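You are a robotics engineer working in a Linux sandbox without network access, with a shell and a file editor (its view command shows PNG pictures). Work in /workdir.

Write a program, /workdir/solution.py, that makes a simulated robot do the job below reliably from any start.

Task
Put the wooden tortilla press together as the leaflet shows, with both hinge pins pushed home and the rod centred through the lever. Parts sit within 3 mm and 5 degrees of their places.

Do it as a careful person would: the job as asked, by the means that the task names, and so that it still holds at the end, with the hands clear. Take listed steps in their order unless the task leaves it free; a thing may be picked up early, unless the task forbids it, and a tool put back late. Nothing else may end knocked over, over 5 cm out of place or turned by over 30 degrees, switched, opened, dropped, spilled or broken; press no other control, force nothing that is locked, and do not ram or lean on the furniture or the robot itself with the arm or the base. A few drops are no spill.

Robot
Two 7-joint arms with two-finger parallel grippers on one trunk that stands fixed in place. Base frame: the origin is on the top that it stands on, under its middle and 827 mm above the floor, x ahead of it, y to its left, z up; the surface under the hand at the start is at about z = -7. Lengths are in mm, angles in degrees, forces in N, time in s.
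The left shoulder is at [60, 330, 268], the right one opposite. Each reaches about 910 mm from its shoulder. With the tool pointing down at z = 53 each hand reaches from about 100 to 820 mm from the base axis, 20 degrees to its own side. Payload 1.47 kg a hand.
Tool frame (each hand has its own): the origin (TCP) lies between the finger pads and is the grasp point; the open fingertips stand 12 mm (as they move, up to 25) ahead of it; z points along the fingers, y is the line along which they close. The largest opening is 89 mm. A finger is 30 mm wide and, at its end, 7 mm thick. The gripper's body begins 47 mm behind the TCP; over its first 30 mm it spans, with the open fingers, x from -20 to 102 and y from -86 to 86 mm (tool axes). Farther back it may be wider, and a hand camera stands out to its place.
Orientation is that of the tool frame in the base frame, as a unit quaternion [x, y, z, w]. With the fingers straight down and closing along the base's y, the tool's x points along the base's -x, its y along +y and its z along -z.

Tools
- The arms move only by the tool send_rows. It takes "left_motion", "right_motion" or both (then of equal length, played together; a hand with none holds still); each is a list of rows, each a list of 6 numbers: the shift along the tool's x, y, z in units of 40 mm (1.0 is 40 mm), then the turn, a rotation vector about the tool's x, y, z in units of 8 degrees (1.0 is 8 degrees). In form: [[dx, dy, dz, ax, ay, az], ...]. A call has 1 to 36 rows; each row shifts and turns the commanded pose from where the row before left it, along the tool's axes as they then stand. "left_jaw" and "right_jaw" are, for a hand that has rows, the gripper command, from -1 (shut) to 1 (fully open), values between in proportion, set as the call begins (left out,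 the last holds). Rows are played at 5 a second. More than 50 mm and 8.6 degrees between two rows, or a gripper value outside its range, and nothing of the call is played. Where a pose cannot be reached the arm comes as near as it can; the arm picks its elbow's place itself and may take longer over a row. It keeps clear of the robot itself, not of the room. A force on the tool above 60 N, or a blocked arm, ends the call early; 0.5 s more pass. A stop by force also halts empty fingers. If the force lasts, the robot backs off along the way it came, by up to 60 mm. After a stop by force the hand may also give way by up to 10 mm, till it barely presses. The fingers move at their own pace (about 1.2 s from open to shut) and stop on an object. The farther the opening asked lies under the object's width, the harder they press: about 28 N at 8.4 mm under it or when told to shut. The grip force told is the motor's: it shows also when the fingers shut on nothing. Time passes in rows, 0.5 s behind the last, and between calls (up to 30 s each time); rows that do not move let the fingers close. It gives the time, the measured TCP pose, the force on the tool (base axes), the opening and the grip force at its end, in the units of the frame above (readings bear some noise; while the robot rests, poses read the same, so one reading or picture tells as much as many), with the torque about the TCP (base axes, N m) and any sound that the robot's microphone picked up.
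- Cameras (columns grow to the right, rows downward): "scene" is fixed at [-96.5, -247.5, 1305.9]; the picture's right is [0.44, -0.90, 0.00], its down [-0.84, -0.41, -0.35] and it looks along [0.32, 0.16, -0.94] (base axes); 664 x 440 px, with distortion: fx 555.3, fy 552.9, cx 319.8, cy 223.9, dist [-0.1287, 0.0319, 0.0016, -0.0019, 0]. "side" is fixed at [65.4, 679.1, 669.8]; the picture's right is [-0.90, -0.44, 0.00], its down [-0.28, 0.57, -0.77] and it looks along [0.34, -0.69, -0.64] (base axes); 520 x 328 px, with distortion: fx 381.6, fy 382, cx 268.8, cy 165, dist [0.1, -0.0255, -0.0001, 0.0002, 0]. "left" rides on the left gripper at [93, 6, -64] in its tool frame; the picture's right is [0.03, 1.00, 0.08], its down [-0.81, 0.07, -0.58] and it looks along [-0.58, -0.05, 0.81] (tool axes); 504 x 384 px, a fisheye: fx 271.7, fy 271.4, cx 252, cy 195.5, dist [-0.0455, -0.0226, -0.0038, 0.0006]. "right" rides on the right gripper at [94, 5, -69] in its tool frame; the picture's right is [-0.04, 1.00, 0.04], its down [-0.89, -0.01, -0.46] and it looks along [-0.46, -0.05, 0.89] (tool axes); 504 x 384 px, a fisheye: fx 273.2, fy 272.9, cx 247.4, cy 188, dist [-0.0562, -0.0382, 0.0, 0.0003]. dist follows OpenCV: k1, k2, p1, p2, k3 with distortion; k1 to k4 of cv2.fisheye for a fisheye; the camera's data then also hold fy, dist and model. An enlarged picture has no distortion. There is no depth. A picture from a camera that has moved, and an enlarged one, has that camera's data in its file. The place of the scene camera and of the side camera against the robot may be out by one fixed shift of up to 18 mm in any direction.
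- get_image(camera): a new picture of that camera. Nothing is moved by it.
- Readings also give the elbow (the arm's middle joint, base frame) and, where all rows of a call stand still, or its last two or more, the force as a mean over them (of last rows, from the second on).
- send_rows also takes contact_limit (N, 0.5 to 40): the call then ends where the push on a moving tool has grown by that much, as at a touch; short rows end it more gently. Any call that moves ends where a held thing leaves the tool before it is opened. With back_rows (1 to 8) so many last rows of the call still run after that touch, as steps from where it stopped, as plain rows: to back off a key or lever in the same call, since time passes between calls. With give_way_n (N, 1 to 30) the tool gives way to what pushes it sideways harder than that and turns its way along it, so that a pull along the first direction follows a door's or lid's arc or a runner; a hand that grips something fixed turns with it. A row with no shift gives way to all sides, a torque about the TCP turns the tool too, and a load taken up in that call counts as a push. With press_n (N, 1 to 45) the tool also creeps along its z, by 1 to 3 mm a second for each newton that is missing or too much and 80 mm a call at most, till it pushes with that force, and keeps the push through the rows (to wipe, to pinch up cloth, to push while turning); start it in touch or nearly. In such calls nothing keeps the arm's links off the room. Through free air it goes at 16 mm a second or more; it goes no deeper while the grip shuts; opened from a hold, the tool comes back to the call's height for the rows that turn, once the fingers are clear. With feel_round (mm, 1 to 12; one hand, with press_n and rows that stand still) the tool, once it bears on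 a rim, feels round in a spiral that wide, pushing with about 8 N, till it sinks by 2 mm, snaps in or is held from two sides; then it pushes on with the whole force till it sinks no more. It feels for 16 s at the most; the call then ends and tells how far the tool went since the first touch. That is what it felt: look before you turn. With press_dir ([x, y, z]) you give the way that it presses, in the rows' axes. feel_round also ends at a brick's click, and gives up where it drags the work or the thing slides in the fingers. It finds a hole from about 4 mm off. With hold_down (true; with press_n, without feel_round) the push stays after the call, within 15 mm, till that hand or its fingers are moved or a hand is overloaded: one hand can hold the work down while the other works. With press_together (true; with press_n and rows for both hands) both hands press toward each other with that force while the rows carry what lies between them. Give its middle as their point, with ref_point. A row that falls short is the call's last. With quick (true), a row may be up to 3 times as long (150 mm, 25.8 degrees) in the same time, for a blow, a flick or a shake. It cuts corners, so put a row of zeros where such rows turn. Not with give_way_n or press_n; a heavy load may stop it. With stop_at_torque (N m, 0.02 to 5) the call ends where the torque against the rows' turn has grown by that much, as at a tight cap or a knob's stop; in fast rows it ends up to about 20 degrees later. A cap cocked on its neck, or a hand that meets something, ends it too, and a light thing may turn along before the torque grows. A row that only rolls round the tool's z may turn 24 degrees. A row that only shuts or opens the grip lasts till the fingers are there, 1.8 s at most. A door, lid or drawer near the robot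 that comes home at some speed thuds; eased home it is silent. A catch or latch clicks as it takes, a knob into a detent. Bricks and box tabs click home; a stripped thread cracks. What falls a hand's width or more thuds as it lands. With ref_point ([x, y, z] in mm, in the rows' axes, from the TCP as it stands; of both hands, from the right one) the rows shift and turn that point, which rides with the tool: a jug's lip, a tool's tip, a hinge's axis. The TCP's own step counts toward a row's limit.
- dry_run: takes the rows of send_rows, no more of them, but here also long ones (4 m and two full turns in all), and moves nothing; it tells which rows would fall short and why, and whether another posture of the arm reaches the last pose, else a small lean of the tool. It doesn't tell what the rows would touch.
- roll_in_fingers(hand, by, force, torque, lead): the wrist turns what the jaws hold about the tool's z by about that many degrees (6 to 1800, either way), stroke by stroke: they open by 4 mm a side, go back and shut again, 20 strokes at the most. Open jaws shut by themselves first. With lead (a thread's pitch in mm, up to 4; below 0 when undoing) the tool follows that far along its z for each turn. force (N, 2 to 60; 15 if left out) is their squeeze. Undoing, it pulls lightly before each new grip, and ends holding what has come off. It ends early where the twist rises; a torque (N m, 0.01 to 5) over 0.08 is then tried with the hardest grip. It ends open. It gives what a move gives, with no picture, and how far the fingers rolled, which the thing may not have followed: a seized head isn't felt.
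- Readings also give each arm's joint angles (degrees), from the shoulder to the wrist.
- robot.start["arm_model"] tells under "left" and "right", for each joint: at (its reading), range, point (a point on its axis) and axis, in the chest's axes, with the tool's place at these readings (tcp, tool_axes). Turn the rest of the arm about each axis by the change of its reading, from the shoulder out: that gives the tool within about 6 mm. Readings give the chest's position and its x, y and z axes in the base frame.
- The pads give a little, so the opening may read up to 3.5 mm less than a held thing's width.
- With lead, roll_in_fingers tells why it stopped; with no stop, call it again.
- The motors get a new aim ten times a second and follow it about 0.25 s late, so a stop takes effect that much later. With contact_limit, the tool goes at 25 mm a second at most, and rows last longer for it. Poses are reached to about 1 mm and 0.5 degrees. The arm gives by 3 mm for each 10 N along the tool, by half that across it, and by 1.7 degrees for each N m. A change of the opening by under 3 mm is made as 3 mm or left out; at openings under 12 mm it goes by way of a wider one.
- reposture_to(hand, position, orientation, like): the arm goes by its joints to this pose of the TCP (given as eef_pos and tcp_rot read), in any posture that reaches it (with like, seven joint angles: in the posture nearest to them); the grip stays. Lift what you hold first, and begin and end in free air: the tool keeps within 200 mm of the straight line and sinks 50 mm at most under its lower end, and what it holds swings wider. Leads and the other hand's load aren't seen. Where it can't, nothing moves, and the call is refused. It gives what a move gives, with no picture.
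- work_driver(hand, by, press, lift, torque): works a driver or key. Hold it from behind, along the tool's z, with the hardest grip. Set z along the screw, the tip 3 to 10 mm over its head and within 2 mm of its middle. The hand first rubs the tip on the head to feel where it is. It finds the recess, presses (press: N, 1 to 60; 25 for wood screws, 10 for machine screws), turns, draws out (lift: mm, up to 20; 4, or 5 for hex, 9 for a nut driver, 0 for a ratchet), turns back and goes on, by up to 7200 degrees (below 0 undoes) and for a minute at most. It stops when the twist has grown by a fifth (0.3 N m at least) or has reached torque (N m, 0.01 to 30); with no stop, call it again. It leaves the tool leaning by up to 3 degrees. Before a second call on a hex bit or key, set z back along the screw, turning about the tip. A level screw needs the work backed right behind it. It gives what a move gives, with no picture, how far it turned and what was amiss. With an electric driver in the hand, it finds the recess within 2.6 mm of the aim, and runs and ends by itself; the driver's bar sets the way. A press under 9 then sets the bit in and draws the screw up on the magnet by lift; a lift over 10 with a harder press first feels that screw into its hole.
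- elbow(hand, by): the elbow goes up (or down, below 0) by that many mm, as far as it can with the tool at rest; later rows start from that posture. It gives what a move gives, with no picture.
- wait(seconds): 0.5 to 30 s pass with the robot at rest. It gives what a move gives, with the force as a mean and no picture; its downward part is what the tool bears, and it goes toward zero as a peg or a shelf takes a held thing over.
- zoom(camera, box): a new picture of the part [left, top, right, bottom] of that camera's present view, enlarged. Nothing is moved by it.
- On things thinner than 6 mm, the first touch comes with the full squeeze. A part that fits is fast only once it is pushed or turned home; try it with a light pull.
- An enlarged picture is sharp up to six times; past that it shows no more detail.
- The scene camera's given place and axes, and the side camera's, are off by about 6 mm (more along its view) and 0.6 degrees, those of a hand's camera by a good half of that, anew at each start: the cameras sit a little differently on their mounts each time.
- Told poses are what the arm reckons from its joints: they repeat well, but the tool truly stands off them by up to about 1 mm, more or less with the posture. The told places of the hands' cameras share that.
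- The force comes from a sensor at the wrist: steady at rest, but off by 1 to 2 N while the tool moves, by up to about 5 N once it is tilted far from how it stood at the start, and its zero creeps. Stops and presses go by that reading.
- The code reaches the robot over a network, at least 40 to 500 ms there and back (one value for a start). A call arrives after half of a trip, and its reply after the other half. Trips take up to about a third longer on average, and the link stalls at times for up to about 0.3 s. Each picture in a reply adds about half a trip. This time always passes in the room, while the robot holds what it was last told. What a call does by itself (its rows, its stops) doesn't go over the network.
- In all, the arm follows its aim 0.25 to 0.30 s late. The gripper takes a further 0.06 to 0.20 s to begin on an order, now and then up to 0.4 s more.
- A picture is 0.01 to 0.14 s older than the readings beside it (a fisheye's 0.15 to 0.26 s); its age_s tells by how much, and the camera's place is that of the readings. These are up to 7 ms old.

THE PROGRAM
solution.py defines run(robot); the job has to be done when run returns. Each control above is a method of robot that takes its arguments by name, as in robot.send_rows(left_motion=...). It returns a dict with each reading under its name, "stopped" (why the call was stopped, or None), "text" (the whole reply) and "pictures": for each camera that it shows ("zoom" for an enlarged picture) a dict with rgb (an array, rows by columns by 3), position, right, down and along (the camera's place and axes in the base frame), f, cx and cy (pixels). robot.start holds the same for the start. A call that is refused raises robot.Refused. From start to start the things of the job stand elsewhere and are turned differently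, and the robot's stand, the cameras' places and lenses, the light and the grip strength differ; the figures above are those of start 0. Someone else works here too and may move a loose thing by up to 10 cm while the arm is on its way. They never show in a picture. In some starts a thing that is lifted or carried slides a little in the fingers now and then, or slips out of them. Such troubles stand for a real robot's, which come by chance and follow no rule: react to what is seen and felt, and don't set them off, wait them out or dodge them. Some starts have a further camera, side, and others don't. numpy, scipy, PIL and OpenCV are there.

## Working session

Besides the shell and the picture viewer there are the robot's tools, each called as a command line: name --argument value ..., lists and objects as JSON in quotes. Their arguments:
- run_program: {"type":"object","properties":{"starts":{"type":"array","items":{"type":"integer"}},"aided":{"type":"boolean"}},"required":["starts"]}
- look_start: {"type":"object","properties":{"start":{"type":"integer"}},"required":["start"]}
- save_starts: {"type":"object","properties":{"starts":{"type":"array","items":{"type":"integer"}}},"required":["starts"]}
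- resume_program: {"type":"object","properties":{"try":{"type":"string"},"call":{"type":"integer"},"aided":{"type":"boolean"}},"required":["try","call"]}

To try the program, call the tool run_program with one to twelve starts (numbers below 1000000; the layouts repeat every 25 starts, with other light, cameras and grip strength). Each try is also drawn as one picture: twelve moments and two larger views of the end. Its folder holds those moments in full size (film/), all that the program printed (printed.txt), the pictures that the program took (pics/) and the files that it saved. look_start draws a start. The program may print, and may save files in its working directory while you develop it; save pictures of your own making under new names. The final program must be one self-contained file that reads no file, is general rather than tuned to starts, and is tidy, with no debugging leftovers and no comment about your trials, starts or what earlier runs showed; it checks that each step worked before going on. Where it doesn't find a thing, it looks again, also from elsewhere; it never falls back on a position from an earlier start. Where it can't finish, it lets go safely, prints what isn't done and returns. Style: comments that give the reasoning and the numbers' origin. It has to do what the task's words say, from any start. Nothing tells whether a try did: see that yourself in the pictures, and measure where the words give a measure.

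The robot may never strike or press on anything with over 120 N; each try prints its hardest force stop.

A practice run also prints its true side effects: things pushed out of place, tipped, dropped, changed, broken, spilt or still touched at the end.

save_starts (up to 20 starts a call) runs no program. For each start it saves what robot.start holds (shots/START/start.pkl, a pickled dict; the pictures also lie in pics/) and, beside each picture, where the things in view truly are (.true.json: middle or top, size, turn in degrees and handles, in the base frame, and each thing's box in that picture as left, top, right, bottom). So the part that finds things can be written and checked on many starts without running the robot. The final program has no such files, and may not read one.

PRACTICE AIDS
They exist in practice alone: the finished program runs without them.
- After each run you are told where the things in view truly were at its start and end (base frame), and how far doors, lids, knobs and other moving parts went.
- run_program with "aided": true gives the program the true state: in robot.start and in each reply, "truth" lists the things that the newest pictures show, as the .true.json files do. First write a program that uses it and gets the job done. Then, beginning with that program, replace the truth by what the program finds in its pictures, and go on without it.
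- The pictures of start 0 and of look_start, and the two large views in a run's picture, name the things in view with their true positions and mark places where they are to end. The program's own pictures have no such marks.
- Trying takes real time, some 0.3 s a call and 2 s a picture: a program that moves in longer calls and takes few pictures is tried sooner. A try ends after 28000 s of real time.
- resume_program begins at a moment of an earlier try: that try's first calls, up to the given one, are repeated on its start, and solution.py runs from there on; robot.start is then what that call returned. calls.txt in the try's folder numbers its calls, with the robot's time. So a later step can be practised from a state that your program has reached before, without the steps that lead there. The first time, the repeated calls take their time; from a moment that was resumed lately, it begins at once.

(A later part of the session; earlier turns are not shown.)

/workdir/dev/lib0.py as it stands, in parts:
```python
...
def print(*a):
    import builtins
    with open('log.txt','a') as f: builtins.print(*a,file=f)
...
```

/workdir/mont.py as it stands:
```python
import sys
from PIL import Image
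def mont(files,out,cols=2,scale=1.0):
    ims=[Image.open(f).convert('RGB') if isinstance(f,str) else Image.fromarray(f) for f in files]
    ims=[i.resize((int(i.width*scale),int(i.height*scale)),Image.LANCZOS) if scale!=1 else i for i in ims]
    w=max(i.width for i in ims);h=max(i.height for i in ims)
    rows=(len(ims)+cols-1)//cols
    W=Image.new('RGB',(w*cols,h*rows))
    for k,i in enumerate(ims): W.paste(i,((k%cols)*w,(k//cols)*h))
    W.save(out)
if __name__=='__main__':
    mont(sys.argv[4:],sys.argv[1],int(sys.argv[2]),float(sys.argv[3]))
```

View /workdir/v/a.jpg

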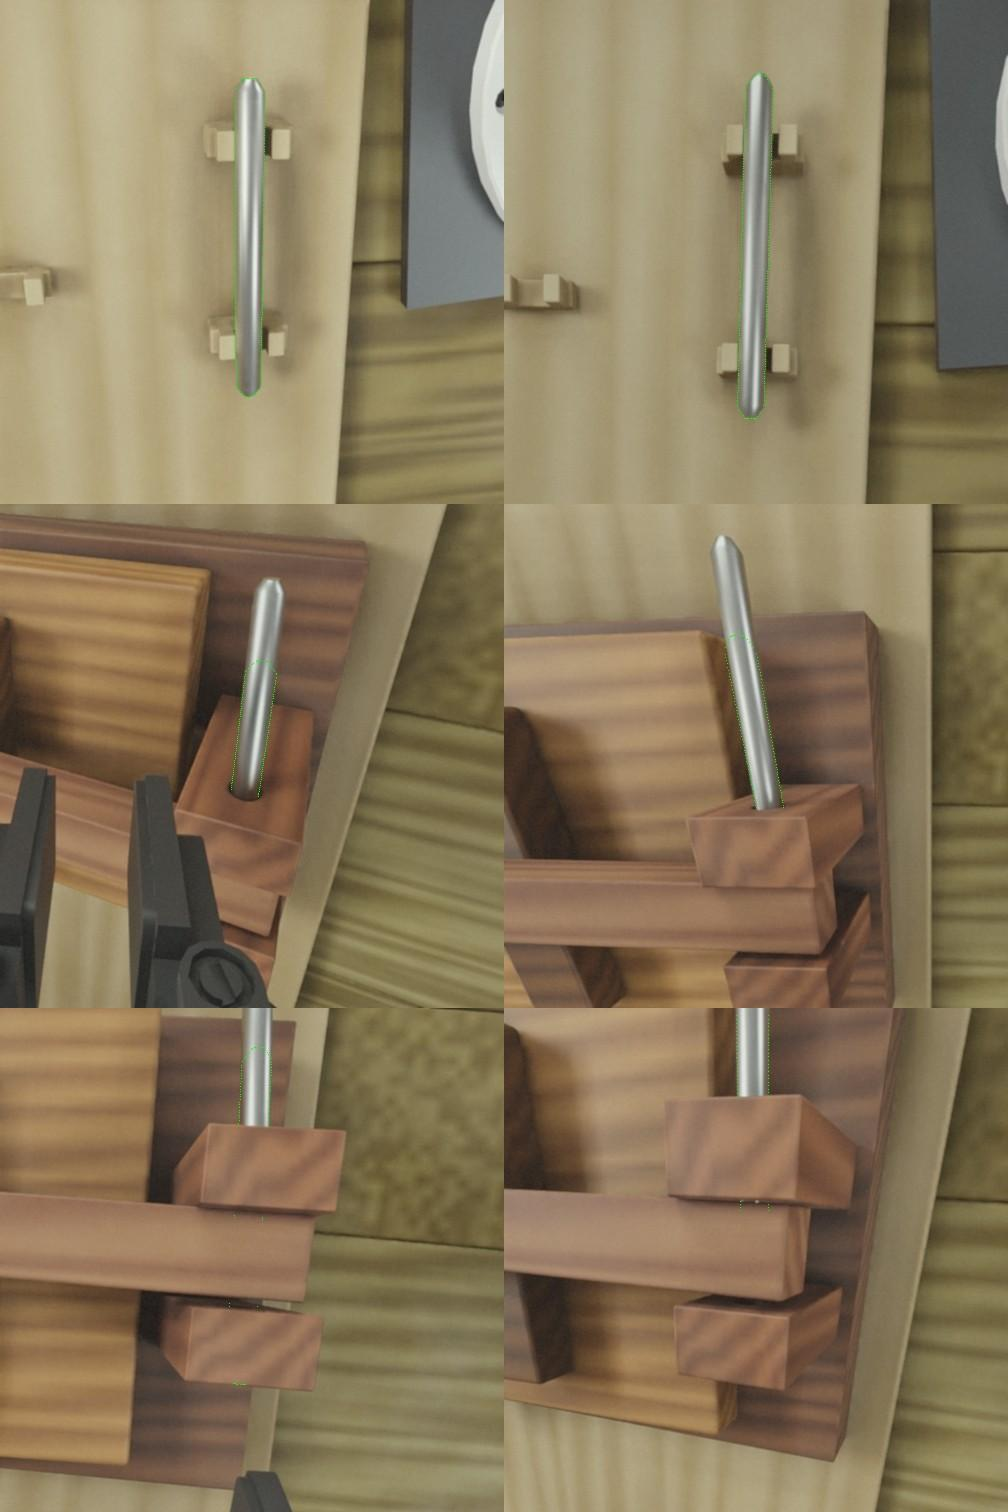

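```bash
cd /workdir && cat > ev.sh <<'E'
#!/bin/bash
# events only
for r in "$@"; do echo "== $r"; grep -E "MOVE|TROUBLE|SEEN|Error|DONE|SURVEY" $r/log.txt | sed 's/  */ /g; s/\[ /[/g; s/-0\. /0 /g; s/0\. /0 /g; s/\.[0-9]* *\([] ]\)/&/g' | cut -c1-${W:-120}; done
E
cat > seg.sh <<'E'
#!/bin/bash
awk -v a=$2 -v b=$3 '$1+0>=a && $1+0<=b' $1/log.txt | grep -v ${S:-swing} | sed 's/  */ /g; s/\[ /[/g; s/-0\. /0 /g; s/0\. /0 /g' | cut -c1-170
E
chmod +x ev.sh seg.sh; W=200 ./ev.sh runs/023_start{10,0,5}; ./seg.sh runs/023_start7 1700 1770 | grep glide
```

```text
== runs/023_start10
 3 MOVE short post right 1.19 [501. -380 58.08] -> [442. -75.57 43.84] True lean 0 0 [0 0 26.08] [0 1. -0.] 39.815384615384616
 87 SEEN short post [0.09 0.51 0.51]
 90 MOVE short post right 1.61 [355.37 -296.17 57.59] -> [455.24 58.97 43.26] True lean 15 15 [0 -3.69 25.59] [0 -0.97 -0.26] 39.815384615384616
 175 SEEN short post [0.02 0.62 0.23]
 179 MOVE plate right 1.18 [298.87 204.77 60.15] -> [359.76 -0.02 59.95] True lean 0 0 [0 -20.34 29.15] [1. 0 -0.] 43.78461538461539
 204 TROUBLE Lost('a part slipped out of the fingers')
 209 MOVE plate right 1.07 [300.23 204.74 60.15] -> [359.76 -0.02 59.95] True lean 0 0 [0 -20.34 29.15] [1. 0 -0.] 43.78461538461539
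 310 SEEN plate [0.13 1.24 0.63]
 326 MOVE pin right 2.42 [509.95 -183.16 36.67] -> [442.42 -71.9 50.21] True lean 6 0 [-32.28 0 18.4 ] [-1. 0 -0.] 33.86153846153846
 499 SEEN pin [1.14 0.47 0.27]
 506 MOVE pin left 3.96 [443.54 318.69 42.98] -> [456.14 65.32 50.7 ] True lean 26 15 [-25.21 -5.89 25.48] [-0.97 -0.07 0.25] 33.86153846153846
 529 TROUBLE Lost('the pin is not where it was')
IndexError: list index out of range
== runs/023_start0
 3 MOVE short post right 0.63 [511. -56. 53.02] -> [454.74 65.49 38.78] True lean 0 0 [0 0 26.02] [0 1. -0.] 39.753846153846155
 82 SEEN short post [0.53 1.02 0.34]
 85 MOVE short post left 2.61 [290.3 -330.48 52.53] -> [448.16 -69.67 39.11] True lean 15 15 [0 -3.69 25.53] [0 -0.97 -0.26] 39.753846153846155
 196 SEEN short post [0.14 0.19 0.48]
 201 MOVE plate right 2.68 [310.14 212.53 55.15] -> [363.84 2.59 55.08] True lean 0 0 [0 -20.29 29.15] [1. 0 -0.] 43.712820512820514
 295 SEEN plate [0.02 0.35 0.17]
 308 MOVE pin right 3.91 [414.77 -247.75 37.99] -> [448.44 -74.19 45.82] True lean 26 15 [-25.17 -5.89 25.5 ] [-0.97 -0.07 0.25] 25.815384615384616
 534 TROUBLE Lost('a part slipped out of the fingers')
 548 MOVE pin right 1.94 [453.63 -128.02 62.69] -> [448.52 -65.87 45.44] True lean 6 0 [-32.24 0 18.42] [-1. 0 -0.] 33.815384615384616
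 562 TROUBLE Trouble('the pin lies otherwise than thought')
 570 MOVE pin right 2.17 [453.69 -131.81 53.92] -> [448.52 -65.87 45.44] True lean 5 15 [-32.24 0 18.42] [-1. 0 -0.] 33.815384615384616
 585 TROUBLE Trouble('the pin lies otherwise than thought')
 594 MOVE pin right 2.7 [453.39 -126.91 56.86] -> [448.13 -74.03 45.44] True lean 4 15 [-25.17 0 21.12] [-0.97 0 0.26] 33.815384615384616
 746 TROUBLE Lost('the pin is not where it was')
== runs/023_start5
 2 MOVE short post right 0.69 [492. -347. 54.81] -> [480.38 97.69 40.6 ] True lean 0 0 [0 0 25.81] [0 -1. -0.] 39.53846153846153
 81 SEEN short post [0.03 0.49 0.4 ]
 84 MOVE short post left 1.64 [231. -158. 54.81] -> [479.79 -36.34 40.84] True lean 0 0 [0 0 25.81] [0 1. -0.] 39.53846153846153
 166 SEEN short post [1.31 0.38 0.39]
 170 MOVE plate right 2.5 [287.8 262.09 57.15] -> [391.31 30.54 55.63] True lean 0 0 [0 -20.11 29.15] [-1. 0 -0.] 43.46153846153846
 263 SEEN plate [0.26 1.19 0.41]
 277 MOVE pin left 3.86 [451.94 364.79 33.98] -> [479.64 109.16 47.15] True lean 6 0 [-17.3 0 20.29] [1. 0 -0.] 33.65384615384615
 429 SEEN pin [14.86 0.53 0.54]
 434 MOVE pin left 0.63 [479.1 155.63 64.78] -> [479.95 93.31 47.44] True lean 0 0 [-47.47 0 17.33] [1. 0 -0.] 0
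 531 SEEN pin [0.93 0.87 1.12]
 538 MOVE pin right 4.29 [354.23 -227.14 33.75] -> [479.97 -34.9 47.75] True lean 6 0 [-32.1 0 18.5] [-1. 0 -0.] 33.65384615384615
 716 SEEN pin [0.73 0.77 0.74]
 721 MOVE tall post right 1.01 [521.52 -277.73 97.93] -> [261.82 52.91 61.81] True lean 15 15 [0 3.7 46.93] [0 0.97 -0.26] 35.61538461538461
 807 SEEN tall post [0.97 0.34 0.15]
 811 MOVE tall post left 2.65 [215.41 -298.89 65.51] -> [262.16 8.94 61.52] True lean 15 15 [-3.59 0 24.51] [-0.97 0 -0.26] 49.34615384615385
 821 TROUBLE Trouble('no free way for the arm')
 824 MOVE tall post left 2.65 [215.41 -298.89 65.51] -> [262.16 8.94 61.52] True lean 15 15 [-3.59 0 24.51] [-0.97 0 -0.26] 49.34615384615385
 825 TROUBLE Trouble('no free way for the arm')
 829 MOVE tall post left 2.7 [215.41 -298.89 65.51] -> [262.16 8.94 61.52] True lean 15 15 [-3.59 0 24.51] [-0.97 0 -0.26] 49.34615384615385
 829 TROUBLE Trouble('no free way for the arm')
 833 MOVE tall post left 3.15 [210.86 -296.48 87.93] -> [262.16 8.94 61.52] True lean 15 15 [0 -3.7 46.93] [0 0.97 0.26] 35.61538461538461
 846 TROUBLE Trouble('no free way for the arm')
1711 glide l [0 8.9 33.3 0 0 0 ] err [-0.84 0.2 0.3 0.19 -0.08 0.01] F [0.1 0.1 0 ] w 0.0 None 1027.2
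1716 glide l [0 5.2 19.3 0 0 0 ] err [0.06 0.03 0.45 0.21 -0.07 0.09] F [-0.2 0 0 ] w 0.0 None 1028.8
1744 glide l [-49.3 0 0 0 0 0 ] err [-0.83 -0.05 -0.26 0.21 -0.07 0.09] F [-0.2 0.2 0.1] w 0.0 None 1035.7
1747 glide l [-0.8 0 0 0 0 0 ] err [-0.1 0.7 -0.15 0.21 -0.07 0.09] F [-0.2 0.3 -0.2] w 0.0 None 1036.6
1750 glide l [6. 0 0 0 0 0.] err [-0.6 -0.05 0.16 0.21 -0.07 0.09] F [-0.4 -0.2 0.1] w 0.0 None 1037.5
1754 glide l [0 -14.1 -52.6 0 0 0 ] err [-0.9 0.44 0.42 0.21 -0.07 0.09] F [-0.4 0.4 -0.4] w 0.0 None 1038.9
1764 glide r [41.8 6.8 -59.3 0 0 0 ] err [0.74 0.54 0.27 -0.16 -0.33 0.05] F [-2.4 0.8 1.7] w 0.0 None 1043.2
```

```bash
cd /workdir && ./seg.sh runs/023_start10 190 204; ./seg.sh runs/023_start10 506 530; echo; ./seg.sh runs/023_start0 320 536
```

```text
 193 glide r [0 0 96.3 0 0 0 ] err [-0.03 0.36 0.27 0 -0.23 -0.21] F [-0.3 0.1 -0.3] w 44.0 None 130.1
 195 refit plate 3 0.68 [-0.03 0.98 -0.9 -0.03 0.01 0.06]
 195 pic 18
 197 glide r [0 -1. 7.9 0 0 -0.1] err [-0.07 -0.14 0.08 0.15 -0.23 -0.04] F [-0.1 0.1 -0.5] w 44.0 None 133.0
 199 glide r [0 0 22.6 0 0 0 ] err [0.25 0.02 0.57 0.03 -0.33 -0.04] F [0.2 -0.1 -0.6] w 44.0 None 134.7
 201 jaws 0 27.5 28.3 [0 -0.8 0.5] 136.2
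 204 TROUBLE Lost('a part slipped out of the fingers')
 506 MOVE pin left 3.96 [443.54 318.69 42.98] -> [456.14 65.32 50.7 ] True lean 26 15 [-25.21 -5.89 25.48] [-0.97 -0.07 0.25] 33.86153846153846
 529 refit pin 2 0.36 [2.53 1.62 0.61 0.18 0.01 -1.75]
 529 pic 35
 529 TROUBLE Lost('the pin is not where it was')

 326 refit pin 2 0.87 [-0.73 -0.16 0.15 0 0.02 -0.01]
 326 pic 24
 330 glide r [-33.5 -24.7 86.3 0 0 0 ] err [-0.47 -0.21 0.32 -0.12 -0.26 0.16] F [-0.6 0 0.4] w 25.1 None 213.9
 333 refit pin 3 0.88 [-0.04 0.07 0.17 0 -0.01 0.03]
 333 pic 25
 334 glide r [-2.4 -1.7 6.2 0 0 0 ] err [-0.71 -0.34 0.5 -0.13 -0.26 0.18] F [-0.9 0.1 -0.1] w 25.1 None 216.3
 336 glide r [-7.9 -5.8 20.3 0 0 0 ] err [-0.66 -0.28 0.55 -0.13 -0.26 0.18] F [-0.9 -0.1 0.5] w 25.1 None 218.0
 338 jaws 0 17.7 28.2 [-1. 0 0.6] 219.4
 341 glide r [43.6 32.1 -112.4 0 0 0 ] err [-0.03 0.25 0.25 -0.03 -0.21 0.21] F [-0.7 0.2 0.1] w 17.7 None 221.2
 353 refit press 2 0.84 [-0.07 -0.42 -0.49 0 0 0.03]
 353 pic 26
 354 in hand pin 1 0.69 1.0 [-0.35 0.55 0.35 -0.12 -0.24 -0.41]
 354 pic 27
 359 jaws 0 0.0 21.3 [0 0.2 0 ] 231.4
 370 BRACE left [454.91 66.74 87.11] 20
 372 glide l [0 -22. 60.5 0 0 0 ] err [0.18 -0.29 0.01 0.07 -0.07 -0.12] F [-0.2 -0.1 0.5] w 0.0 None 238.9
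 381 press l 30 {'give_way_n': 2, 'hold_down': True} [0.7 -3.6 7.6 -1. 0.2 0 ] F [-2.6 1.4 31.6] None 242.6
 387 glide r [-20.4 0.3 76.2 0 0 0 ] err [0.48 0.43 -0.1 -0.04 0.05 -0.08] F [-0.5 -0.1 0 ] w 17.7 None 244.9
 390 glide r [-3.9 0.1 14.5 0 0 0 ] err [0.16 -0.05 0.23 -0.11 0.13 -0.09] F [-0.8 0.1 -0.4] w 17.7 None 246.3
 394 in hand pin 1 0.74 1.002 [-0.01 0.05 -0.03 -0.02 -0.02 0.02]
 394 pic 28
 396 refit press 3 0.85 [-0.01 0.03 -0.01 0 0 0 ]
 396 pic 29
 398 glide r [-3.9 -0.1 -1. 0 0 0 ] err [-0.77 0.29 -0.48 -0.04 0.21 -0.13] F [-0.7 -0.1 0 ] w 17.7 None 249.1
 411 glide r [-44.2 0.3 -11.8 0 0 0 ] err [26.65 0.03 9.66 -0.21 0.86 0.09] F [0.5 -0.9 -2.1] w 17.7 and): the force on the tool changed by as mu 253.8
 414 glide r [0 0 0 0 0 0.] err [0.23 0.27 0.72 -0.08 0.37 0.19] F [-0.5 -0.6 -1.7] w 17.7 None 254.7
 420 glide r [20.8 -0.1 5.6 0 0 0 ] err [-0.19 0.76 0.19 0 0.12 0.2 ] F [-0.6 0.2 0 ] w 17.7 None 257.0
 424 in hand pin 1 0.71 1.0 [0.1 0.05 0.12 -0.01 0.01 0.01]
 424 pic 30
 426 refit press 3 0.84 [0.09 -0.03 0.13 0 0 0.05]
 426 pic 31
 428 glide r [-3.9 -0.1 -1.3 0 0 -0.1] err [0.13 0.17 0.41 -0.03 0.14 0.26] F [-0.6 -0.2 -0.2] w 17.7 None 259.7
 442 glide r [-44.2 0.3 -11.8 0 0 0 ] err [26.69 0.26 9.59 -0.12 0.7 0.41] F [-0.1 -1.1 -1.7] w 17.7 and): the force on the tool changed by as mu 264.4
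 445 glide r [0 0 0 0 0 0.] err [0.09 0.7 0.5 0.18 0.29 -0.04] F [-0.2 -0.4 -1.4] w 17.7 None 265.3
 498 press r 8 {'feel_round': 5} [-8.8 -5.3 -1.6 2.1 0.3 0.7] F [-4.2 -7.3 2.6] None 282.6
 513 press l 1 {'give_way_n': 2} [-6.3 -1.7 -1. 0.6 -1. -0.4] F [-1. -0.6 0.4] None 287.4
 519 glide l [-1.2 25.4 -68.2 0 0 0 ] err [0.02 0.66 -0.05 0 0.11 0.02] F [-0.3 0.1 -0.2] w 0.0 None 289.7
 534 TROUBLE Lost('a part slipped out of the fingers')
```

```bash
cd /workdir && python mont.py v/a.jpg 1 1 runs/023_start10/f035_refit.jpg runs/023_start0/f031_press.jpg; ls runs/023_start0/*.jpg | sed -n 19,24p; sed -n 88,100p runs/023_start10/calls.txt
```

```text
runs/023_start0/f019_press.jpg
runs/023_start0/f020_hand.jpg
runs/023_start0/f021_hand.jpg
runs/023_start0/f022_press.jpg
runs/023_start0/f023_refit.jpg
runs/023_start0/f024_refit.jpg
88 121.5 s reposture_to
89 122.8 s wait
90 122.9 s zoom
91 124.9 s reposture_to
92 126.1 s wait
93 126.3 s zoom
94 128.4 s reposture_to
95 130.1 s send_rows
96 131.3 s wait
97 131.5 s zoom
98 133.0 s send_rows
99 134.7 s send_rows
100 136.2 s send_rows
```

View /workdir/v/a.jpg

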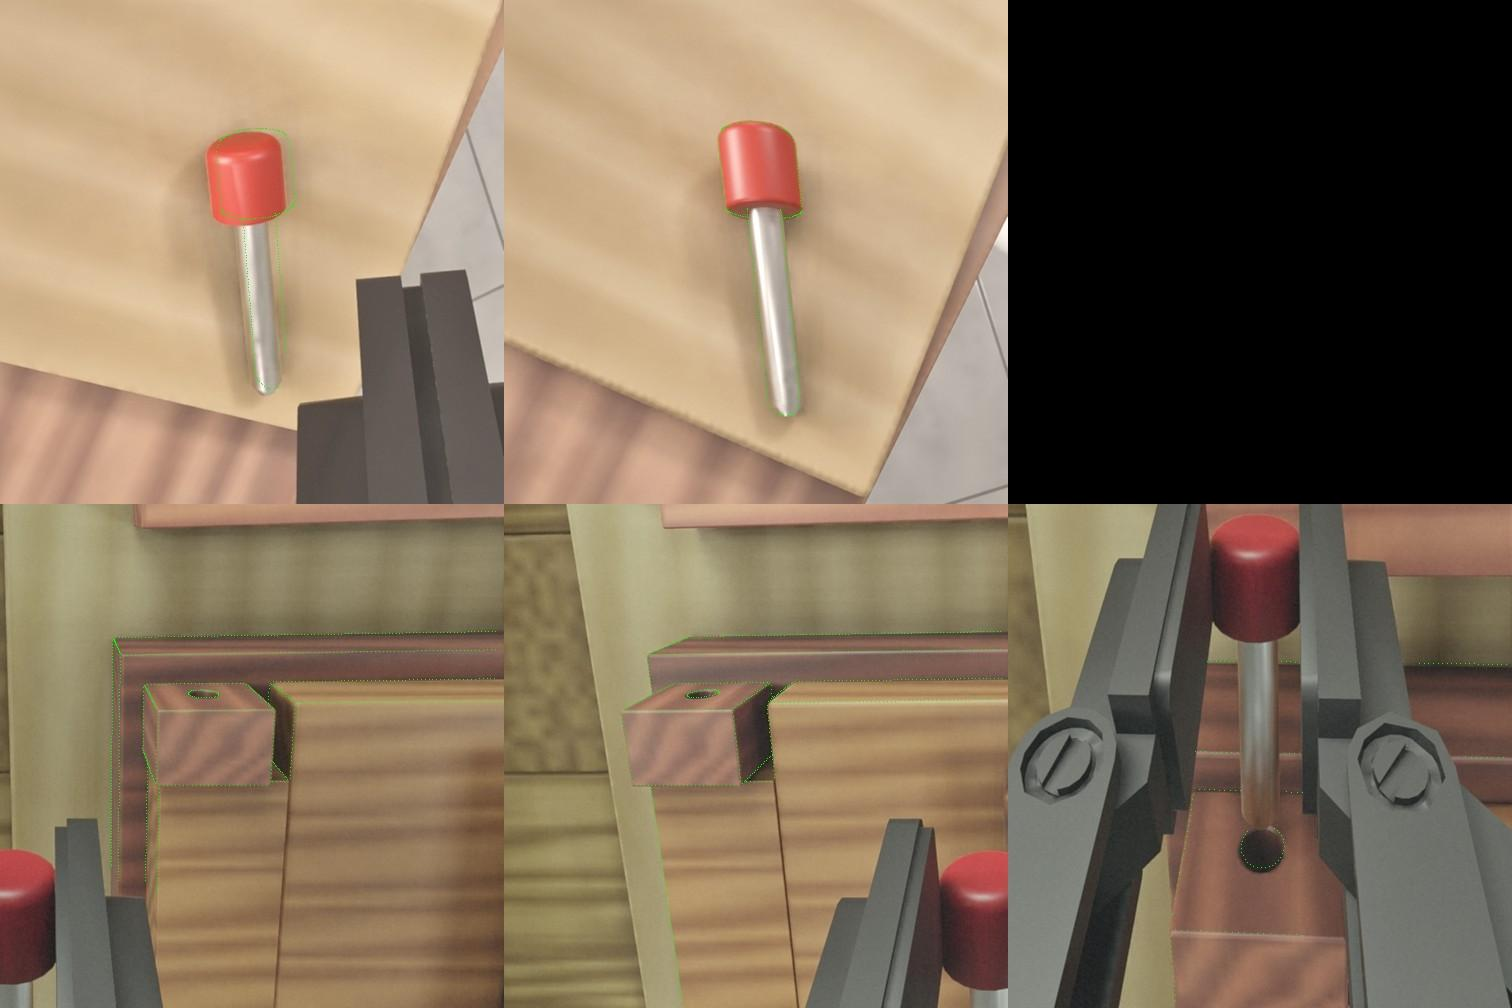

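```bash
cd /workdir && for a in "7 400 470" "7 670 740" "7 785 850" "10 400 480" "5 350 420" "5 455 520" "5 620 700"; do set -- $a; echo "== $1"; ./seg.sh runs/023_start$1 $2 $3 | grep -E "glide|press [lr]" | awk '/glide/{split($0,a,"[][]"); split(a[2],b," "); if (b[1]+0<-0.4 && (b[3]+0)^2<(b[1]+0)^2) print; next}{print}' | cut -c1-130; done
```

```text
== 7
 452 glide l [-9.7 0.1 0 0 0 0 ] err [-0.46 0.1 0.14 0.09 -0.17 -0.42] F [0.1 2.7 -0.5] w 17.2 None 280.6
 467 press r 1 {'give_way_n': 2} [-5.7 0.4 -1. -1. -0.7 0.6] F [-2. 0 0.9] None 286.3
== 7
 687 glide r [-4. 0 -0.9 0 0 0 ] err [-0.11 -0.1 -1.05 0.25 0.14 -0.11] F [0.5 -0.3 0.7] w 17.7 None 426.3
 706 glide r [-44.3 0 -11.8 0 0 0 ] err [4.31 -0.17 0.64 -0.09 0.49 0.09] F [-0.3 -6. 1.6] w 17.7 None 432.9
 710 glide r [-1.9 0 -0.5 0 0 0 ] err [4.46 -0.21 0.79 -0.09 0.49 0.09] F [0.2 -6.1 1. ] w 17.7 None 434.1
 713 glide r [-1.9 0 -0.5 0 0 0 ] err [4.16 -0.31 0.71 -0.01 0.56 0.1 ] F [0 -6. 0.8] w 17.7 None 435.2
 734 press l 1 {'give_way_n': 2} [-5.9 -2.1 -1.5 0.4 -1.2 -0.5] F [-0.2 0.2 0.5] None 442.5
== 7
 798 glide r [-16.4 0 0 0 0 0 ] err [3.39 -0.15 -0.58 -0.07 0.21 0.08] F [-0.9 -6.9 4. ] w 0.0 None 480.4
 802 glide r [-2. 0 0 0 0 0.] err [4.54 -0.68 -0.58 -0.14 0.3 0.08] F [-1.5 -8.6 4.7] w 0.0 None 481.3
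 806 glide r [-2. 0 0 0 0 0.] err [6.26 -0.46 -0.79 -0.22 0.38 0.41] F [-0.4 -11.1 4.4] w 0.0 None 482.3
 809 glide r [-2. 0 0 0 0 0.] err [8.05 -0.65 -0.69 -0.29 0.63 0.41] F [-1.3 -15.1 5.6] w 0.0 None 483.2
 813 glide r [-2. 0 0 0 0 0.] err [9.72 -0.92 -0.39 -0.21 0.71 0.57] F [-2.2 -18.3 7.9] w 0.0 None 484.2
 817 glide r [-1.7 0 0 0 0 0 ] err [10.96 -0.78 -0.99 -0.45 0.8 0.65] F [-1.7 -19.5 7.2] w 0.0 None 485.1
 820 glide r [-1.2 0 0 0 0 0 ] err [11.77 -1.05 -0.79 -0.45 0.8 0.65] F [-2.3 -20.3 8.6] w 0.0 None 486.0
 825 glide r [-0.8 0 0 0 0 0 ] err [11.97 -1.21 -0.69 -0.29 0.79 0.73] F [-1.6 -21.9 8.7] w 0.0 None 487.1
 845 press l 1 {'give_way_n': 2} [-6.6 -4.7 -0.4 0.9 -1.3 0 ] F [0.3 0.2 0.9] None 494.0
== 10
 403 press l 30 {'give_way_n': 2, 'hold_down': True} [0.1 0.2 7.2 0 0 0 ] F [-0.3 0.3 29.1] None 261.9
 422 glide r [-4. -0.1 0 0 0.1 0 ] err [0.04 -0.02 -0.14 0.01 -0.05 -0.13] F [0.4 -0.1 -1. ] w 17.6 None 268.8
 445 glide r [-54. 0 -0.2 0 0 0 ] err [3.06 -0.64 -0.83 0.02 0.28 0.12] F [-0.7 -6.9 1.2] w 17.6 None 276.4
 448 glide r [-2. 0 0 0 0 0.] err [3.21 -0.96 -0.33 0.02 0.28 0.12] F [-1.3 -8. 2.7] w 17.6 None 277.3
 450 glide r [-1.2 0 0 0 0 0 ] err [4.41 -1.06 -0.12 -0.05 0.36 0.12] F [-1.8 -8.8 2.9] w 17.6 None 278.2
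 453 glide r [-1.2 0 0 0 0 0 ] err [5.31 -1.13 -0.32 -0.12 0.61 0.12] F [-1.8 -11.5 2.8] w 17.6 None 279.1
 456 glide r [-0.9 0 0 0 0 0 ] err [6.1 -1.12 -0.32 -0.12 0.61 0.12] F [-1.6 -11.3 2.7] w 17.6 None 280.0
 459 glide r [-0.8 0 0 0 0 0 ] err [6.78 -1.21 -0.12 -0.12 0.61 0.28] F [-2.6 -14. 5.2] w 17.6 None 281.0
 461 glide r [-0.7 0 0 0 0 0 ] err [7.36 -1.3 -0.51 -0.19 0.86 0.28] F [-2.4 -14.7 4.3] w 17.6 None 281.9
 464 glide r [-0.6 0 0 0 0 0 ] err [7.72 -1.37 -0.51 -0.19 0.86 0.28] F [-2.4 -14.6 4.2] w 17.6 None 282.8
== 5
 358 press r 30 {'give_way_n': 2, 'hold_down': True} [1.3 -0.5 6.7 0.5 1.1 -0.1] F [0 1.1 28.5] None 236.2
 398 glide l [-1.6 0 0 0 0 0 ] err [-0.19 0.1 -0.79 0.02 -0.09 0.01] F [0 -0.3 -0.6] w 17.3 None 249.2
 413 press r 1 {'give_way_n': 2} [3.1 6.5 -1.2 -1.5 0.8 0.7] F [0.8 -0.1 0.9] None 254.3
== 5
 455 press r 30 {'give_way_n': 2, 'hold_down': True} [1.5 -0.4 7.6 1. 0.3 -0.3] F [-0.8 0.5 30.4] None 285.8
 498 glide l [-9.4 0 0 0 0 0 ] err [-0.61 -0.69 -0.22 0 0.01 -0.03] F [0.8 1.7 0.5] w 0.0 None 299.9
 501 glide l [-6. 0 0 0 0 0.] err [0.09 -0.46 -0.02 0 0.01 0.13] F [0.1 -0.5 -1.1] w 0.0 None 300.7
 512 press r 1 {'give_way_n': 2} [2.8 6.1 -1.6 -1.2 0.8 0.7] F [0.5 -0.3 0.5] None 304.7
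== 5
 635 glide r [-3.6 0.1 0.5 0 0 0 ] err [-1. -0.74 -0.07 -0.09 0.02 -0.03] F [0 -0.4 0.3] w 17.3 None 382.5
 660 glide r [-53.5 0.1 0.1 0 0 0 ] err [2.17 -0.51 -0.97 -0.33 0.27 -0.03] F [-1.6 -6.2 2.1] w 17.3 None 390.0
 663 glide r [-2. 0 0 0 0 -0.] err [3.87 -0.51 -1.07 -0.25 0.51 -0.03] F [-2. -9.2 3.1] w 17.3 None 391.0
 666 glide r [-1.9 0 0 0 0 0 ] err [5.64 -0.71 -0.68 -0.41 0.51 0.13] F [-2.8 -12.9 5.1] w 17.3 None 391.8
 669 glide r [-1.8 0 0 0 0 0 ] err [7.01 -0.7 -0.88 -0.49 0.59 0.13] F [-3. -15.5 5.3] w 17.3 None 392.6
 672 glide r [-1.4 0 0 0 0 0 ] err [8.18 -0.8 -0.98 -0.49 0.75 0.13] F [-3.3 -17.4 5.4] w 17.3 None 393.4
 693 press l 1 {'give_way_n': 2} [-6.6 -3.8 -0.3 0.6 -1.1 0 ] F [-0.2 -0.4 0.6] None 400.1
```

```bash
cd /workdir && ls runs/023_start0/film; grep -n -E " 2(4|5|6)[0-9]\.[0-9] s" runs/023_start0/calls.txt | head -30; grep swing runs/023_start0/log.txt | awk '$1>=350 && $1<=372' | cut -c1-170
```

```text
00_0s.png
01_23s.png
02_47s.png
03_67s.png
04_92s.png
05_118s.png
06_145s.png
07_183s.png
08_227s.png
09_283s.png
10_338s.png
11_408s.png
165:165 242.6 s send_rows
166:166 244.9 s send_rows
167:167 246.3 s send_rows
168:168 247.5 s wait
169:169 247.6 s zoom
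170:170 247.9 s zoom
171:171 249.1 s send_rows
172:172 253.8 s send_rows
173:173 254.7 s send_rows
174:174 257.0 s send_rows
175:175 258.1 s wait
176:176 258.2 s zoom
177:177 258.5 s zoom
178:178 259.7 s send_rows
179:179 264.4 s send_rows
180:180 265.3 s send_rows
 354   swing right [ 444. -146.  165.] [ 46.   2. -15. 125. -13.  62. 132.] from [ 41.  -1.   6. 128. -10.  65. 145.] 227.1
 360   swing left [493. 526. 207.] [-38.   0.  10. 122.  13.  56. -39.] from [-89.  -0.   4. 114.  -0.  67. -85.] 231.4
 365   swing left [455.  67. 159.] [ 13.   1.  15. 131.  27.  43.   6.] from [-55.   0.  26. 122.  13.  56. -40.] 234.5
```

View /workdir/runs/023_start0/film.png

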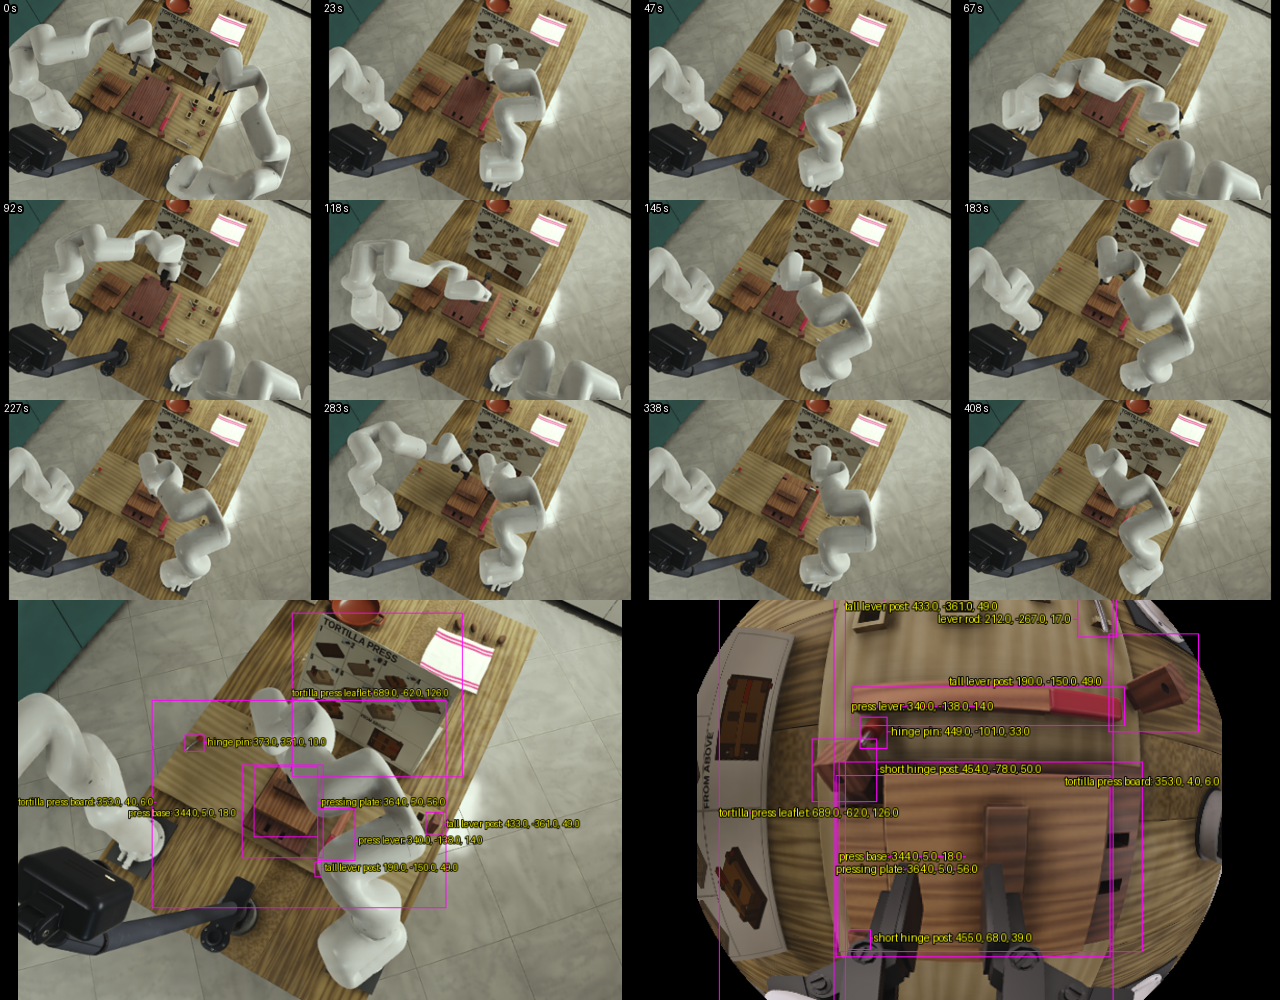

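```bash
cd /workdir && cat > solution.py <<'E'
import numpy as np
def run(robot):
    w=np.array([-44.2,0.3,-11.8]);w/=np.linalg.norm(w)
    p0=np.array(robot.start['right_eef_pos']);f=open('log.txt','w')
    for k in range(36):
        r=robot.send_rows(right_motion=[list(w*2/40)+[0,0,0]])
        F=np.array(r['right_ft_force'])
        print(2*k+2,(np.array(r['right_eef_pos'])-p0).round(1),F,r['right_torque'],r['right_width'],'L',r['left_eef_pos'],r['left_ft_force'],r['stopped'],file=f,flush=True)
        if np.linalg.norm(F)>34 or r['stopped']: break
    robot.wait(seconds=0.5);robot.get_image(camera='right')
E
```

```text
(no output)
```

resume_program --try "023_start0" --call 171 --aided true

```text
start 0: the program ran to its end; ended at 282 s after 38 calls; force stops 0; side effects: wp post0 is still touched; wp post1 is still touched; wp pin1 is still touched; picture: runs/024_start0/film.png
truly, at the start (base frame, mm): press base middle [342.0, 4.0, 18.0], turned -93.0 degrees; short hinge post middle [293.0, -333.0, 27.0], turned -133.0 degrees; tall lever post middle [190.0, -150.0, 49.0], turned -149.0 degrees; hinge pin middle [373.0, 351.0, 10.0], turned -23.0 degrees; short hinge post middle [511.0, -56.0, 27.0], turned 40.0 degrees; tall lever post middle [433.0, -362.0, 49.0], turned 95.0 degrees; hinge pin middle [425.0, -227.0, 10.0], turned -131.0 degrees; pressing plate middle [290.0, 215.0, 26.0], turned 83.0 degrees; press lever middle [340.0, -137.0, 14.0], turned 88.0 degrees; lever rod middle [211.0, -267.0, 17.0], turned 87.0 degrees; tortilla press board middle [352.0, 3.0, 6.0], turned -93.0 degrees; tortilla press leaflet middle [689.0, -62.0, 126.0], turned -98.0 degrees
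truly, at the end (base frame, mm): press base middle [344.0, 6.0, 18.0], turned -92.0 degrees; short hinge post middle [450.0, -64.0, 39.0], turned 88.0 degrees; tall lever post middle [190.0, -149.0, 49.0], turned -149.0 degrees; hinge pin middle [373.0, 351.0, 10.0], turned -23.0 degrees; short hinge post middle [456.0, 69.0, 39.0], turned 88.0 degrees; tall lever post middle [433.0, -361.0, 49.0], turned 95.0 degrees; hinge pin middle [450.0, -96.0, 43.0], turned -92.0 degrees; pressing plate middle [364.0, 6.0, 56.0], turned -92.0 degrees; press lever middle [341.0, -137.0, 14.0], turned 88.0 degrees; lever rod middle [212.0, -266.0, 17.0], turned 87.0 degrees; tortilla press board middle [353.0, 4.0, 6.0], turned -93.0 degrees; tortilla press leaflet middle [689.0, -62.0, 126.0], turned -98.0 degrees
truly, parts that move: mill setting screw turns from 0 (shut) to 180 (open) degrees: 40.7 at the start, 40.7 to 40.7 on the way, 40.7 at the end
```

```bash
cd /workdir && cat runs/024_start0/log.txt | sed 's/  */ /g' | cut -c1-150
```

```text
2 [0.2 1.5 0. ] [-0.5 -0.1 -0.1] [0.02, -0.08, 0.01] 17.7 L [455.7, 67.5, 86.7] [-2.2, 1.0, 31.3] None
4 [0. 3.8 0.1] [-0.6 0.3 -0.3] [-0.04, -0.09, 0.01] 17.7 L [455.7, 67.4, 86.7] [-2.0, 1.1, 31.0] None
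6 [0.2 5.2 0.3] [-0.6 -0.1 0. ] [0.04, -0.09, 0.02] 17.7 L [455.8, 67.4, 86.7] [-2.3, 1.3, 31.6] None
8 [0.2 6.3 0.1] [-1.3 -1.5 0.6] [-0.02, -0.08, 0.04] 17.7 L [455.8, 67.4, 86.7] [-2.3, 1.2, 31.6] None
10 [ 0. 6.7 -0.4] [-0.7 -4. 0.1] [-0.04, -0.1, 0.0] 17.7 L [455.8, 67.4, 86.7] [-2.3, 0.8, 31.3] None
12 [ 0.2 7.7 -0.7] [-0.9 -6.2 0.9] [-0.1, -0.09, 0.0] 17.7 L [455.8, 67.5, 86.7] [-2.2, 1.3, 31.4] None
14 [ 0. 8.6 -1.1] [ 0. -6.9 -0.1] [-0.13, -0.1, -0.05] 17.7 L [455.8, 67.5, 86.7] [-2.4, 1.4, 31.4] None
16 [ 0.2 9.4 -1. ] [-0.9 -9.8 0.9] [-0.13, -0.07, 0.0] 17.7 L [455.8, 67.6, 86.7] [-2.1, 1.2, 31.4] None
18 [ 0.4 10.5 -1.7] [ -1.5 -11.5 0.7] [-0.19, -0.06, 0.03] 17.7 L [455.8, 67.6, 86.7] [-2.4, 1.2, 31.5] None
20 [ 0.3 11.3 -2.4] [ -0.9 -12.6 -0.6] [-0.27, -0.12, -0.01] 17.7 L [455.8, 67.7, 86.7] [-2.7, 1.7, 31.6] None
22 [ 0.6 13. -3.1] [ -1.7 -13.2 -0.1] [-0.29, -0.11, 0.03] 17.7 L [455.8, 67.8, 86.7] [-2.5, 1.6, 31.7] None
24 [ 0.6 14.4 -2.8] [ -1.1 -13.3 -0.9] [-0.3, -0.08, 0.0] 17.7 L [455.9, 67.9, 86.7] [-2.6, 1.8, 31.5] None
26 [ 0.7 15.8 -2.9] [ -1.2 -14.2 0.2] [-0.28, -0.05, 0.01] 17.7 L [455.9, 68.0, 86.7] [-2.4, 2.0, 31.6] None
28 [ 0.4 17.1 -2.9] [ -0.6 -14.7 -0.5] [-0.32, -0.11, -0.02] 17.7 L [456.0, 68.2, 86.7] [-2.4, 2.2, 31.4] None
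30 [ 0.7 17.5 -3.3] [ -1.9 -17.4 1.6] [-0.35, -0.05, 0.04] 17.7 L [456.0, 68.3, 86.7] [-2.4, 2.3, 31.8] None
32 [ 0.7 17.9 -3.4] [ -1. -19.8 1.1] [-0.42, -0.06, -0.01] 17.7 L [456.0, 68.5, 86.7] [-2.3, 2.6, 31.8] None
34 [ 1. 18.7 -3.3] [ -2.2 -22. 2.1] [-0.49, -0.06, 0.03] 17.7 L [456.0, 68.7, 86.7] [-2.8, 2.7, 31.9] None
36 [ 1.5 20.2 -3.4] [ -2.4 -22.6 2.1] [-0.56, -0.11, 0.05] 17.7 L [456.1, 68.9, 86.7] [-2.8, 3.3, 31.9] None
38 [ 1.5 26.9 -3.2] [ -1.4 -15.7 0.9] [-0.37, -0.07, 0.02] 17.7 L [456.1, 69.3, 86.7] [-1.1, 2.8, 29.1] None
40 [ 2. 31.2 -2.4] [-0.9 -2.6 -1. ] [0.27, -0.16, 0.06] 10.8 L [456.1, 69.4, 86.7] [-1.7, 3.4, 30.4] None
42 [ 1.8 39.9 0.6] [-0.3 -1.9 2.8] [0.0, -0.08, 0.0] 0.0 L [456.1, 69.4, 86.7] [-1.6, 3.2, 29.8] None
44 [ 2.1 40.9 1.1] [-1.1 -2.8 3.9] [0.01, -0.05, 0.02] 0.0 L [456.1, 69.4, 86.7] [-1.3, 3.2, 29.7] None
46 [ 2.5 42.8 1.5] [-1.8 -4.5 6.1] [-0.04, -0.05, 0.01] 0.0 L [456.2, 69.4, 86.7] [-1.4, 3.3, 29.7] None
48 [ 2.9 44.9 2.1] [-1.6 -4. 6. ] [-0.06, -0.06, 0.02] 0.0 L [456.2, 69.4, 86.7] [-1.1, 3.1, 29.5] None
50 [ 3.4 46.2 2.3] [-2.8 -5.5 8.3] [-0.03, -0.06, 0.03] 0.0 L [456.2, 69.4, 86.7] [-1.3, 3.2, 29.5] None
52 [ 3.5 48.1 2.8] [-2.3 -5.2 8.2] [-0.08, -0.09, 0.04] 0.0 L [456.2, 69.4, 86.7] [-1.3, 3.0, 29.6] None
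54 [ 3.5 50.5 3.2] [-2.3 -5.2 8.1] [-0.06, -0.08, 0.04] 0.0 L [456.2, 69.4, 86.7] [-1.4, 3.5, 29.7] None
56 [ 3.6 50.8 3.2] [-3.6 -8.9 10.7] [-0.09, -0.06, 0.05] 0.0 L [456.2, 69.4, 86.7] [-1.2, 3.3, 29.6] None
58 [ 3.6 51. 3.2] [ -5.1 -11.4 12.6] [-0.11, -0.02, 0.06] 0.0 L [456.3, 69.4, 86.8] [-1.2, 3.3, 29.5] None
60 [ 3.6 51.4 3.3] [ -4.2 -13.9 12.8] [-0.15, -0.06, 0.07] 0.0 L [456.3, 69.5, 86.8] [-1.3, 3.2, 29.6] None
62 [ 3.8 51.7 3.4] [ -5.3 -16.3 14.2] [-0.18, -0.03, 0.08] 0.0 L [456.4, 69.6, 86.8] [-1.0, 3.6, 29.6] None
64 [ 3.9 52.3 3.5] [ -6.4 -19.6 16.4] [-0.21, -0.02, 0.09] 0.0 L [456.4, 69.7, 86.8] [-1.3, 3.8, 29.7] None
66 [ 4. 53. 4.1] [ -5.7 -20.6 16.8] [-0.23, -0.02, 0.08] 0.0 L [456.4, 69.8, 86.8] [-1.3, 4.0, 29.7] None
68 [ 4.3 53.6 4.3] [ -7.8 -23.6 19.7] [-0.24, 0.02, 0.1] 0.0 L [456.4, 70.0, 86.7] [-1.3, 4.0, 29.6] None
70 [ 4.4 54.4 4.9] [ -7.6 -25.1 20.2] [-0.22, 0.0, 0.11] 0.0 L [456.5, 70.1, 86.7] [-1.6, 4.7, 29.8] None
72 [ 4.7 54.7 4.9] [ -8.7 -27.3 20.8] [-0.26, 0.03, 0.13] 0.0 L [456.6, 70.4, 86.7] [-1.4, 4.9, 29.6] None
```

```bash
cd /workdir && S=xxx ./seg.sh runs/023_start5 800 846 | cut -c1-150; tail -22 runs/023_start5/log.txt | grep File; grep swing runs/023_start7/log.txt | head -12 | sed 's/  */ /g'
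```

```text
 803 swing right [325. 6. 181.] [57. -10 0 138. -18. 44. -111.] from [61. 2. 1. 125. -18. 47. -106.] 468.8
 807 refit press 2 0.77 [-0.53 0.27 -0.91 0 0 0.07]
 807 pic 48
 807 refit tall post 2 0.84 [-0.05 -0.16 0.15 -0.02 -0.03 -0.05]
 807 pic 49
 807 SEEN tall post [0.97 0.34 0.15]
 811 MOVE tall post left 2.65 [215.41 -298.89 65.51] -> [262.16 8.94 61.52] True lean 15 15 [-3.59 0 24.51] [-0.97 0 -0.26] 49.34615384615385
 811 swing right [483. -204. 200.] [7. -8. 14. 132. -13. 50 -105.] from [58. -10 -1. 138. -18. 45. -111.] 475.3
 814 swing right [490 -468. 217.] [-44. -6. 29. 126. -8. 56. -99.] from [7. -8. 14. 132. -13. 51. -105.] 478.1
 816 swing right [347. -692. 234.] [-95. -3. 45. 119. -4. 62. -92.] from [-41. -6. 26. 126. -9. 57. -98.] 479.9
 819 swing right [100 -800 250.] [-145. -1. 60 114. 1. 67. -86.] from [-87. -3. 38. 119. -4. 62. -92.] 482.4
 821 TROUBLE Trouble('no free way for the arm')
 824 MOVE tall post left 2.65 [215.41 -298.89 65.51] -> [262.16 8.94 61.52] True lean 15 15 [-3.59 0 24.51] [-0.97 0 -0.26] 49.34615384615385
 825 TROUBLE Trouble('no free way for the arm')
 829 MOVE tall post left 2.7 [215.41 -298.89 65.51] -> [262.16 8.94 61.52] True lean 15 15 [-3.59 0 24.51] [-0.97 0 -0.26] 49.34615384615385
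 829 TROUBLE Trouble('no free way for the arm')
 833 MOVE tall post left 3.15 [210.86 -296.48 87.93] -> [262.16 8.94 61.52] True lean 15 15 [0 -3.7 46.93] [0 0.97 0.26] 35.61538461538461
 834 swing left [622. 396. 208.] [-15. 14. 10 104. -5. 54. -39.] from [-90 0 5. 114. 0 67. -85.] 492.9
 837 swing left [258. -290 159.] [60 29. 15. 95. -11. 42. 7.] from [-15. 14. 10 104. -6. 54. -39.] 497.6
 842 swing left [175. -210 159.] [78. 11. 0 120 -3. 34. 9.] from [60 29. 15. 95. -10 42. 7.] 500.9
 846 refit tall post 2 0.9 [-0.31 -0.13 -0.07 0.1 -0.15 0.18]
 846 pic 50
 846 TROUBLE Trouble('no free way for the arm')
 846 Traceback (most recent call last):
  File "solution.py", line 1589, in make
  File "solution.py", line 1436, in take
  File "solution.py", line 1331, in go_above
  File "solution.py", line 1321, in swing
  File "solution.py", line 1045, in route
  File "solution.py", line 1036, in legs
 3 swing right [ 423. -565. 267.] [-89. -13. 51. 119. 10. 70. 93.] from [-69. -17. 48. 121. 14. 71. 153.] 2.5
 5 swing right [ 343. -673. 262.] [-108. -9. 54. 117. 7. 69. 34.] from [-85. -12. 48. 119. 9. 70. 94.] 5.1
 7 swing right [ 233. -754. 256.] [-127. -5. 57. 115. 4. 68. -26.] from [-102. -8. 49. 117. 6. 69. 35.] 7.2
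 9 swing right [ 100. -800. 250.] [-145. -1. 60. 114. 1. 67. -86.] from [-120. -4. 50. 115. 3. 68. -25.] 9.3
 11 swing left [456. -92. 247.] [ 40. 21. 9. 86. -6. 73. -90.] from [ 37. -8. 4. 116. 0. 71. -139.] 1.3
 13 swing left [ 493. -197. 154.] [ 43. 50. 15. 57. -12. 75. -40.] from [ 40. 21. 10. 86. -6. 73. -90.] 13.6
 19 swing left [ 409. -128. 158.] [ 49. 16. 0. 113. 23. 39. -64.] from [ 43. 50. 15. 57. -12. 75. -40.] 16.8
 24 swing left [ 493. -196. 179.] [ 43. 50. 15. 53. -12. 79. -40.] from [ 47. 16. 2. 113. 22. 39. -63.] 21.6
 39 swing left [ 438. -108. 179.] [ 37. 24. 15. 94. -7. 63. -132.] from [ 43. 50. 15. 53. -12. 79. -40.] 34.4
 48 swing left [565. -1. 179.] [ 16. 52. 30. 51. -12. 98. -146.] from [ 35. 24. 17. 94. -7. 63. -131.] 38.6
 57 swing left [ 439. -107. 180.] [ 36. 24. 15. 94. -7. 63. -132.] from [ 16. 52. 30. 51. -12. 98. -146.] 42.2
 87 swing left [506. -26. 158.] [ 15. 42. 30. 73. -8. 86. -142.] from [ 33. 26. 18. 97. -9. 59. -130.] 59.2
```

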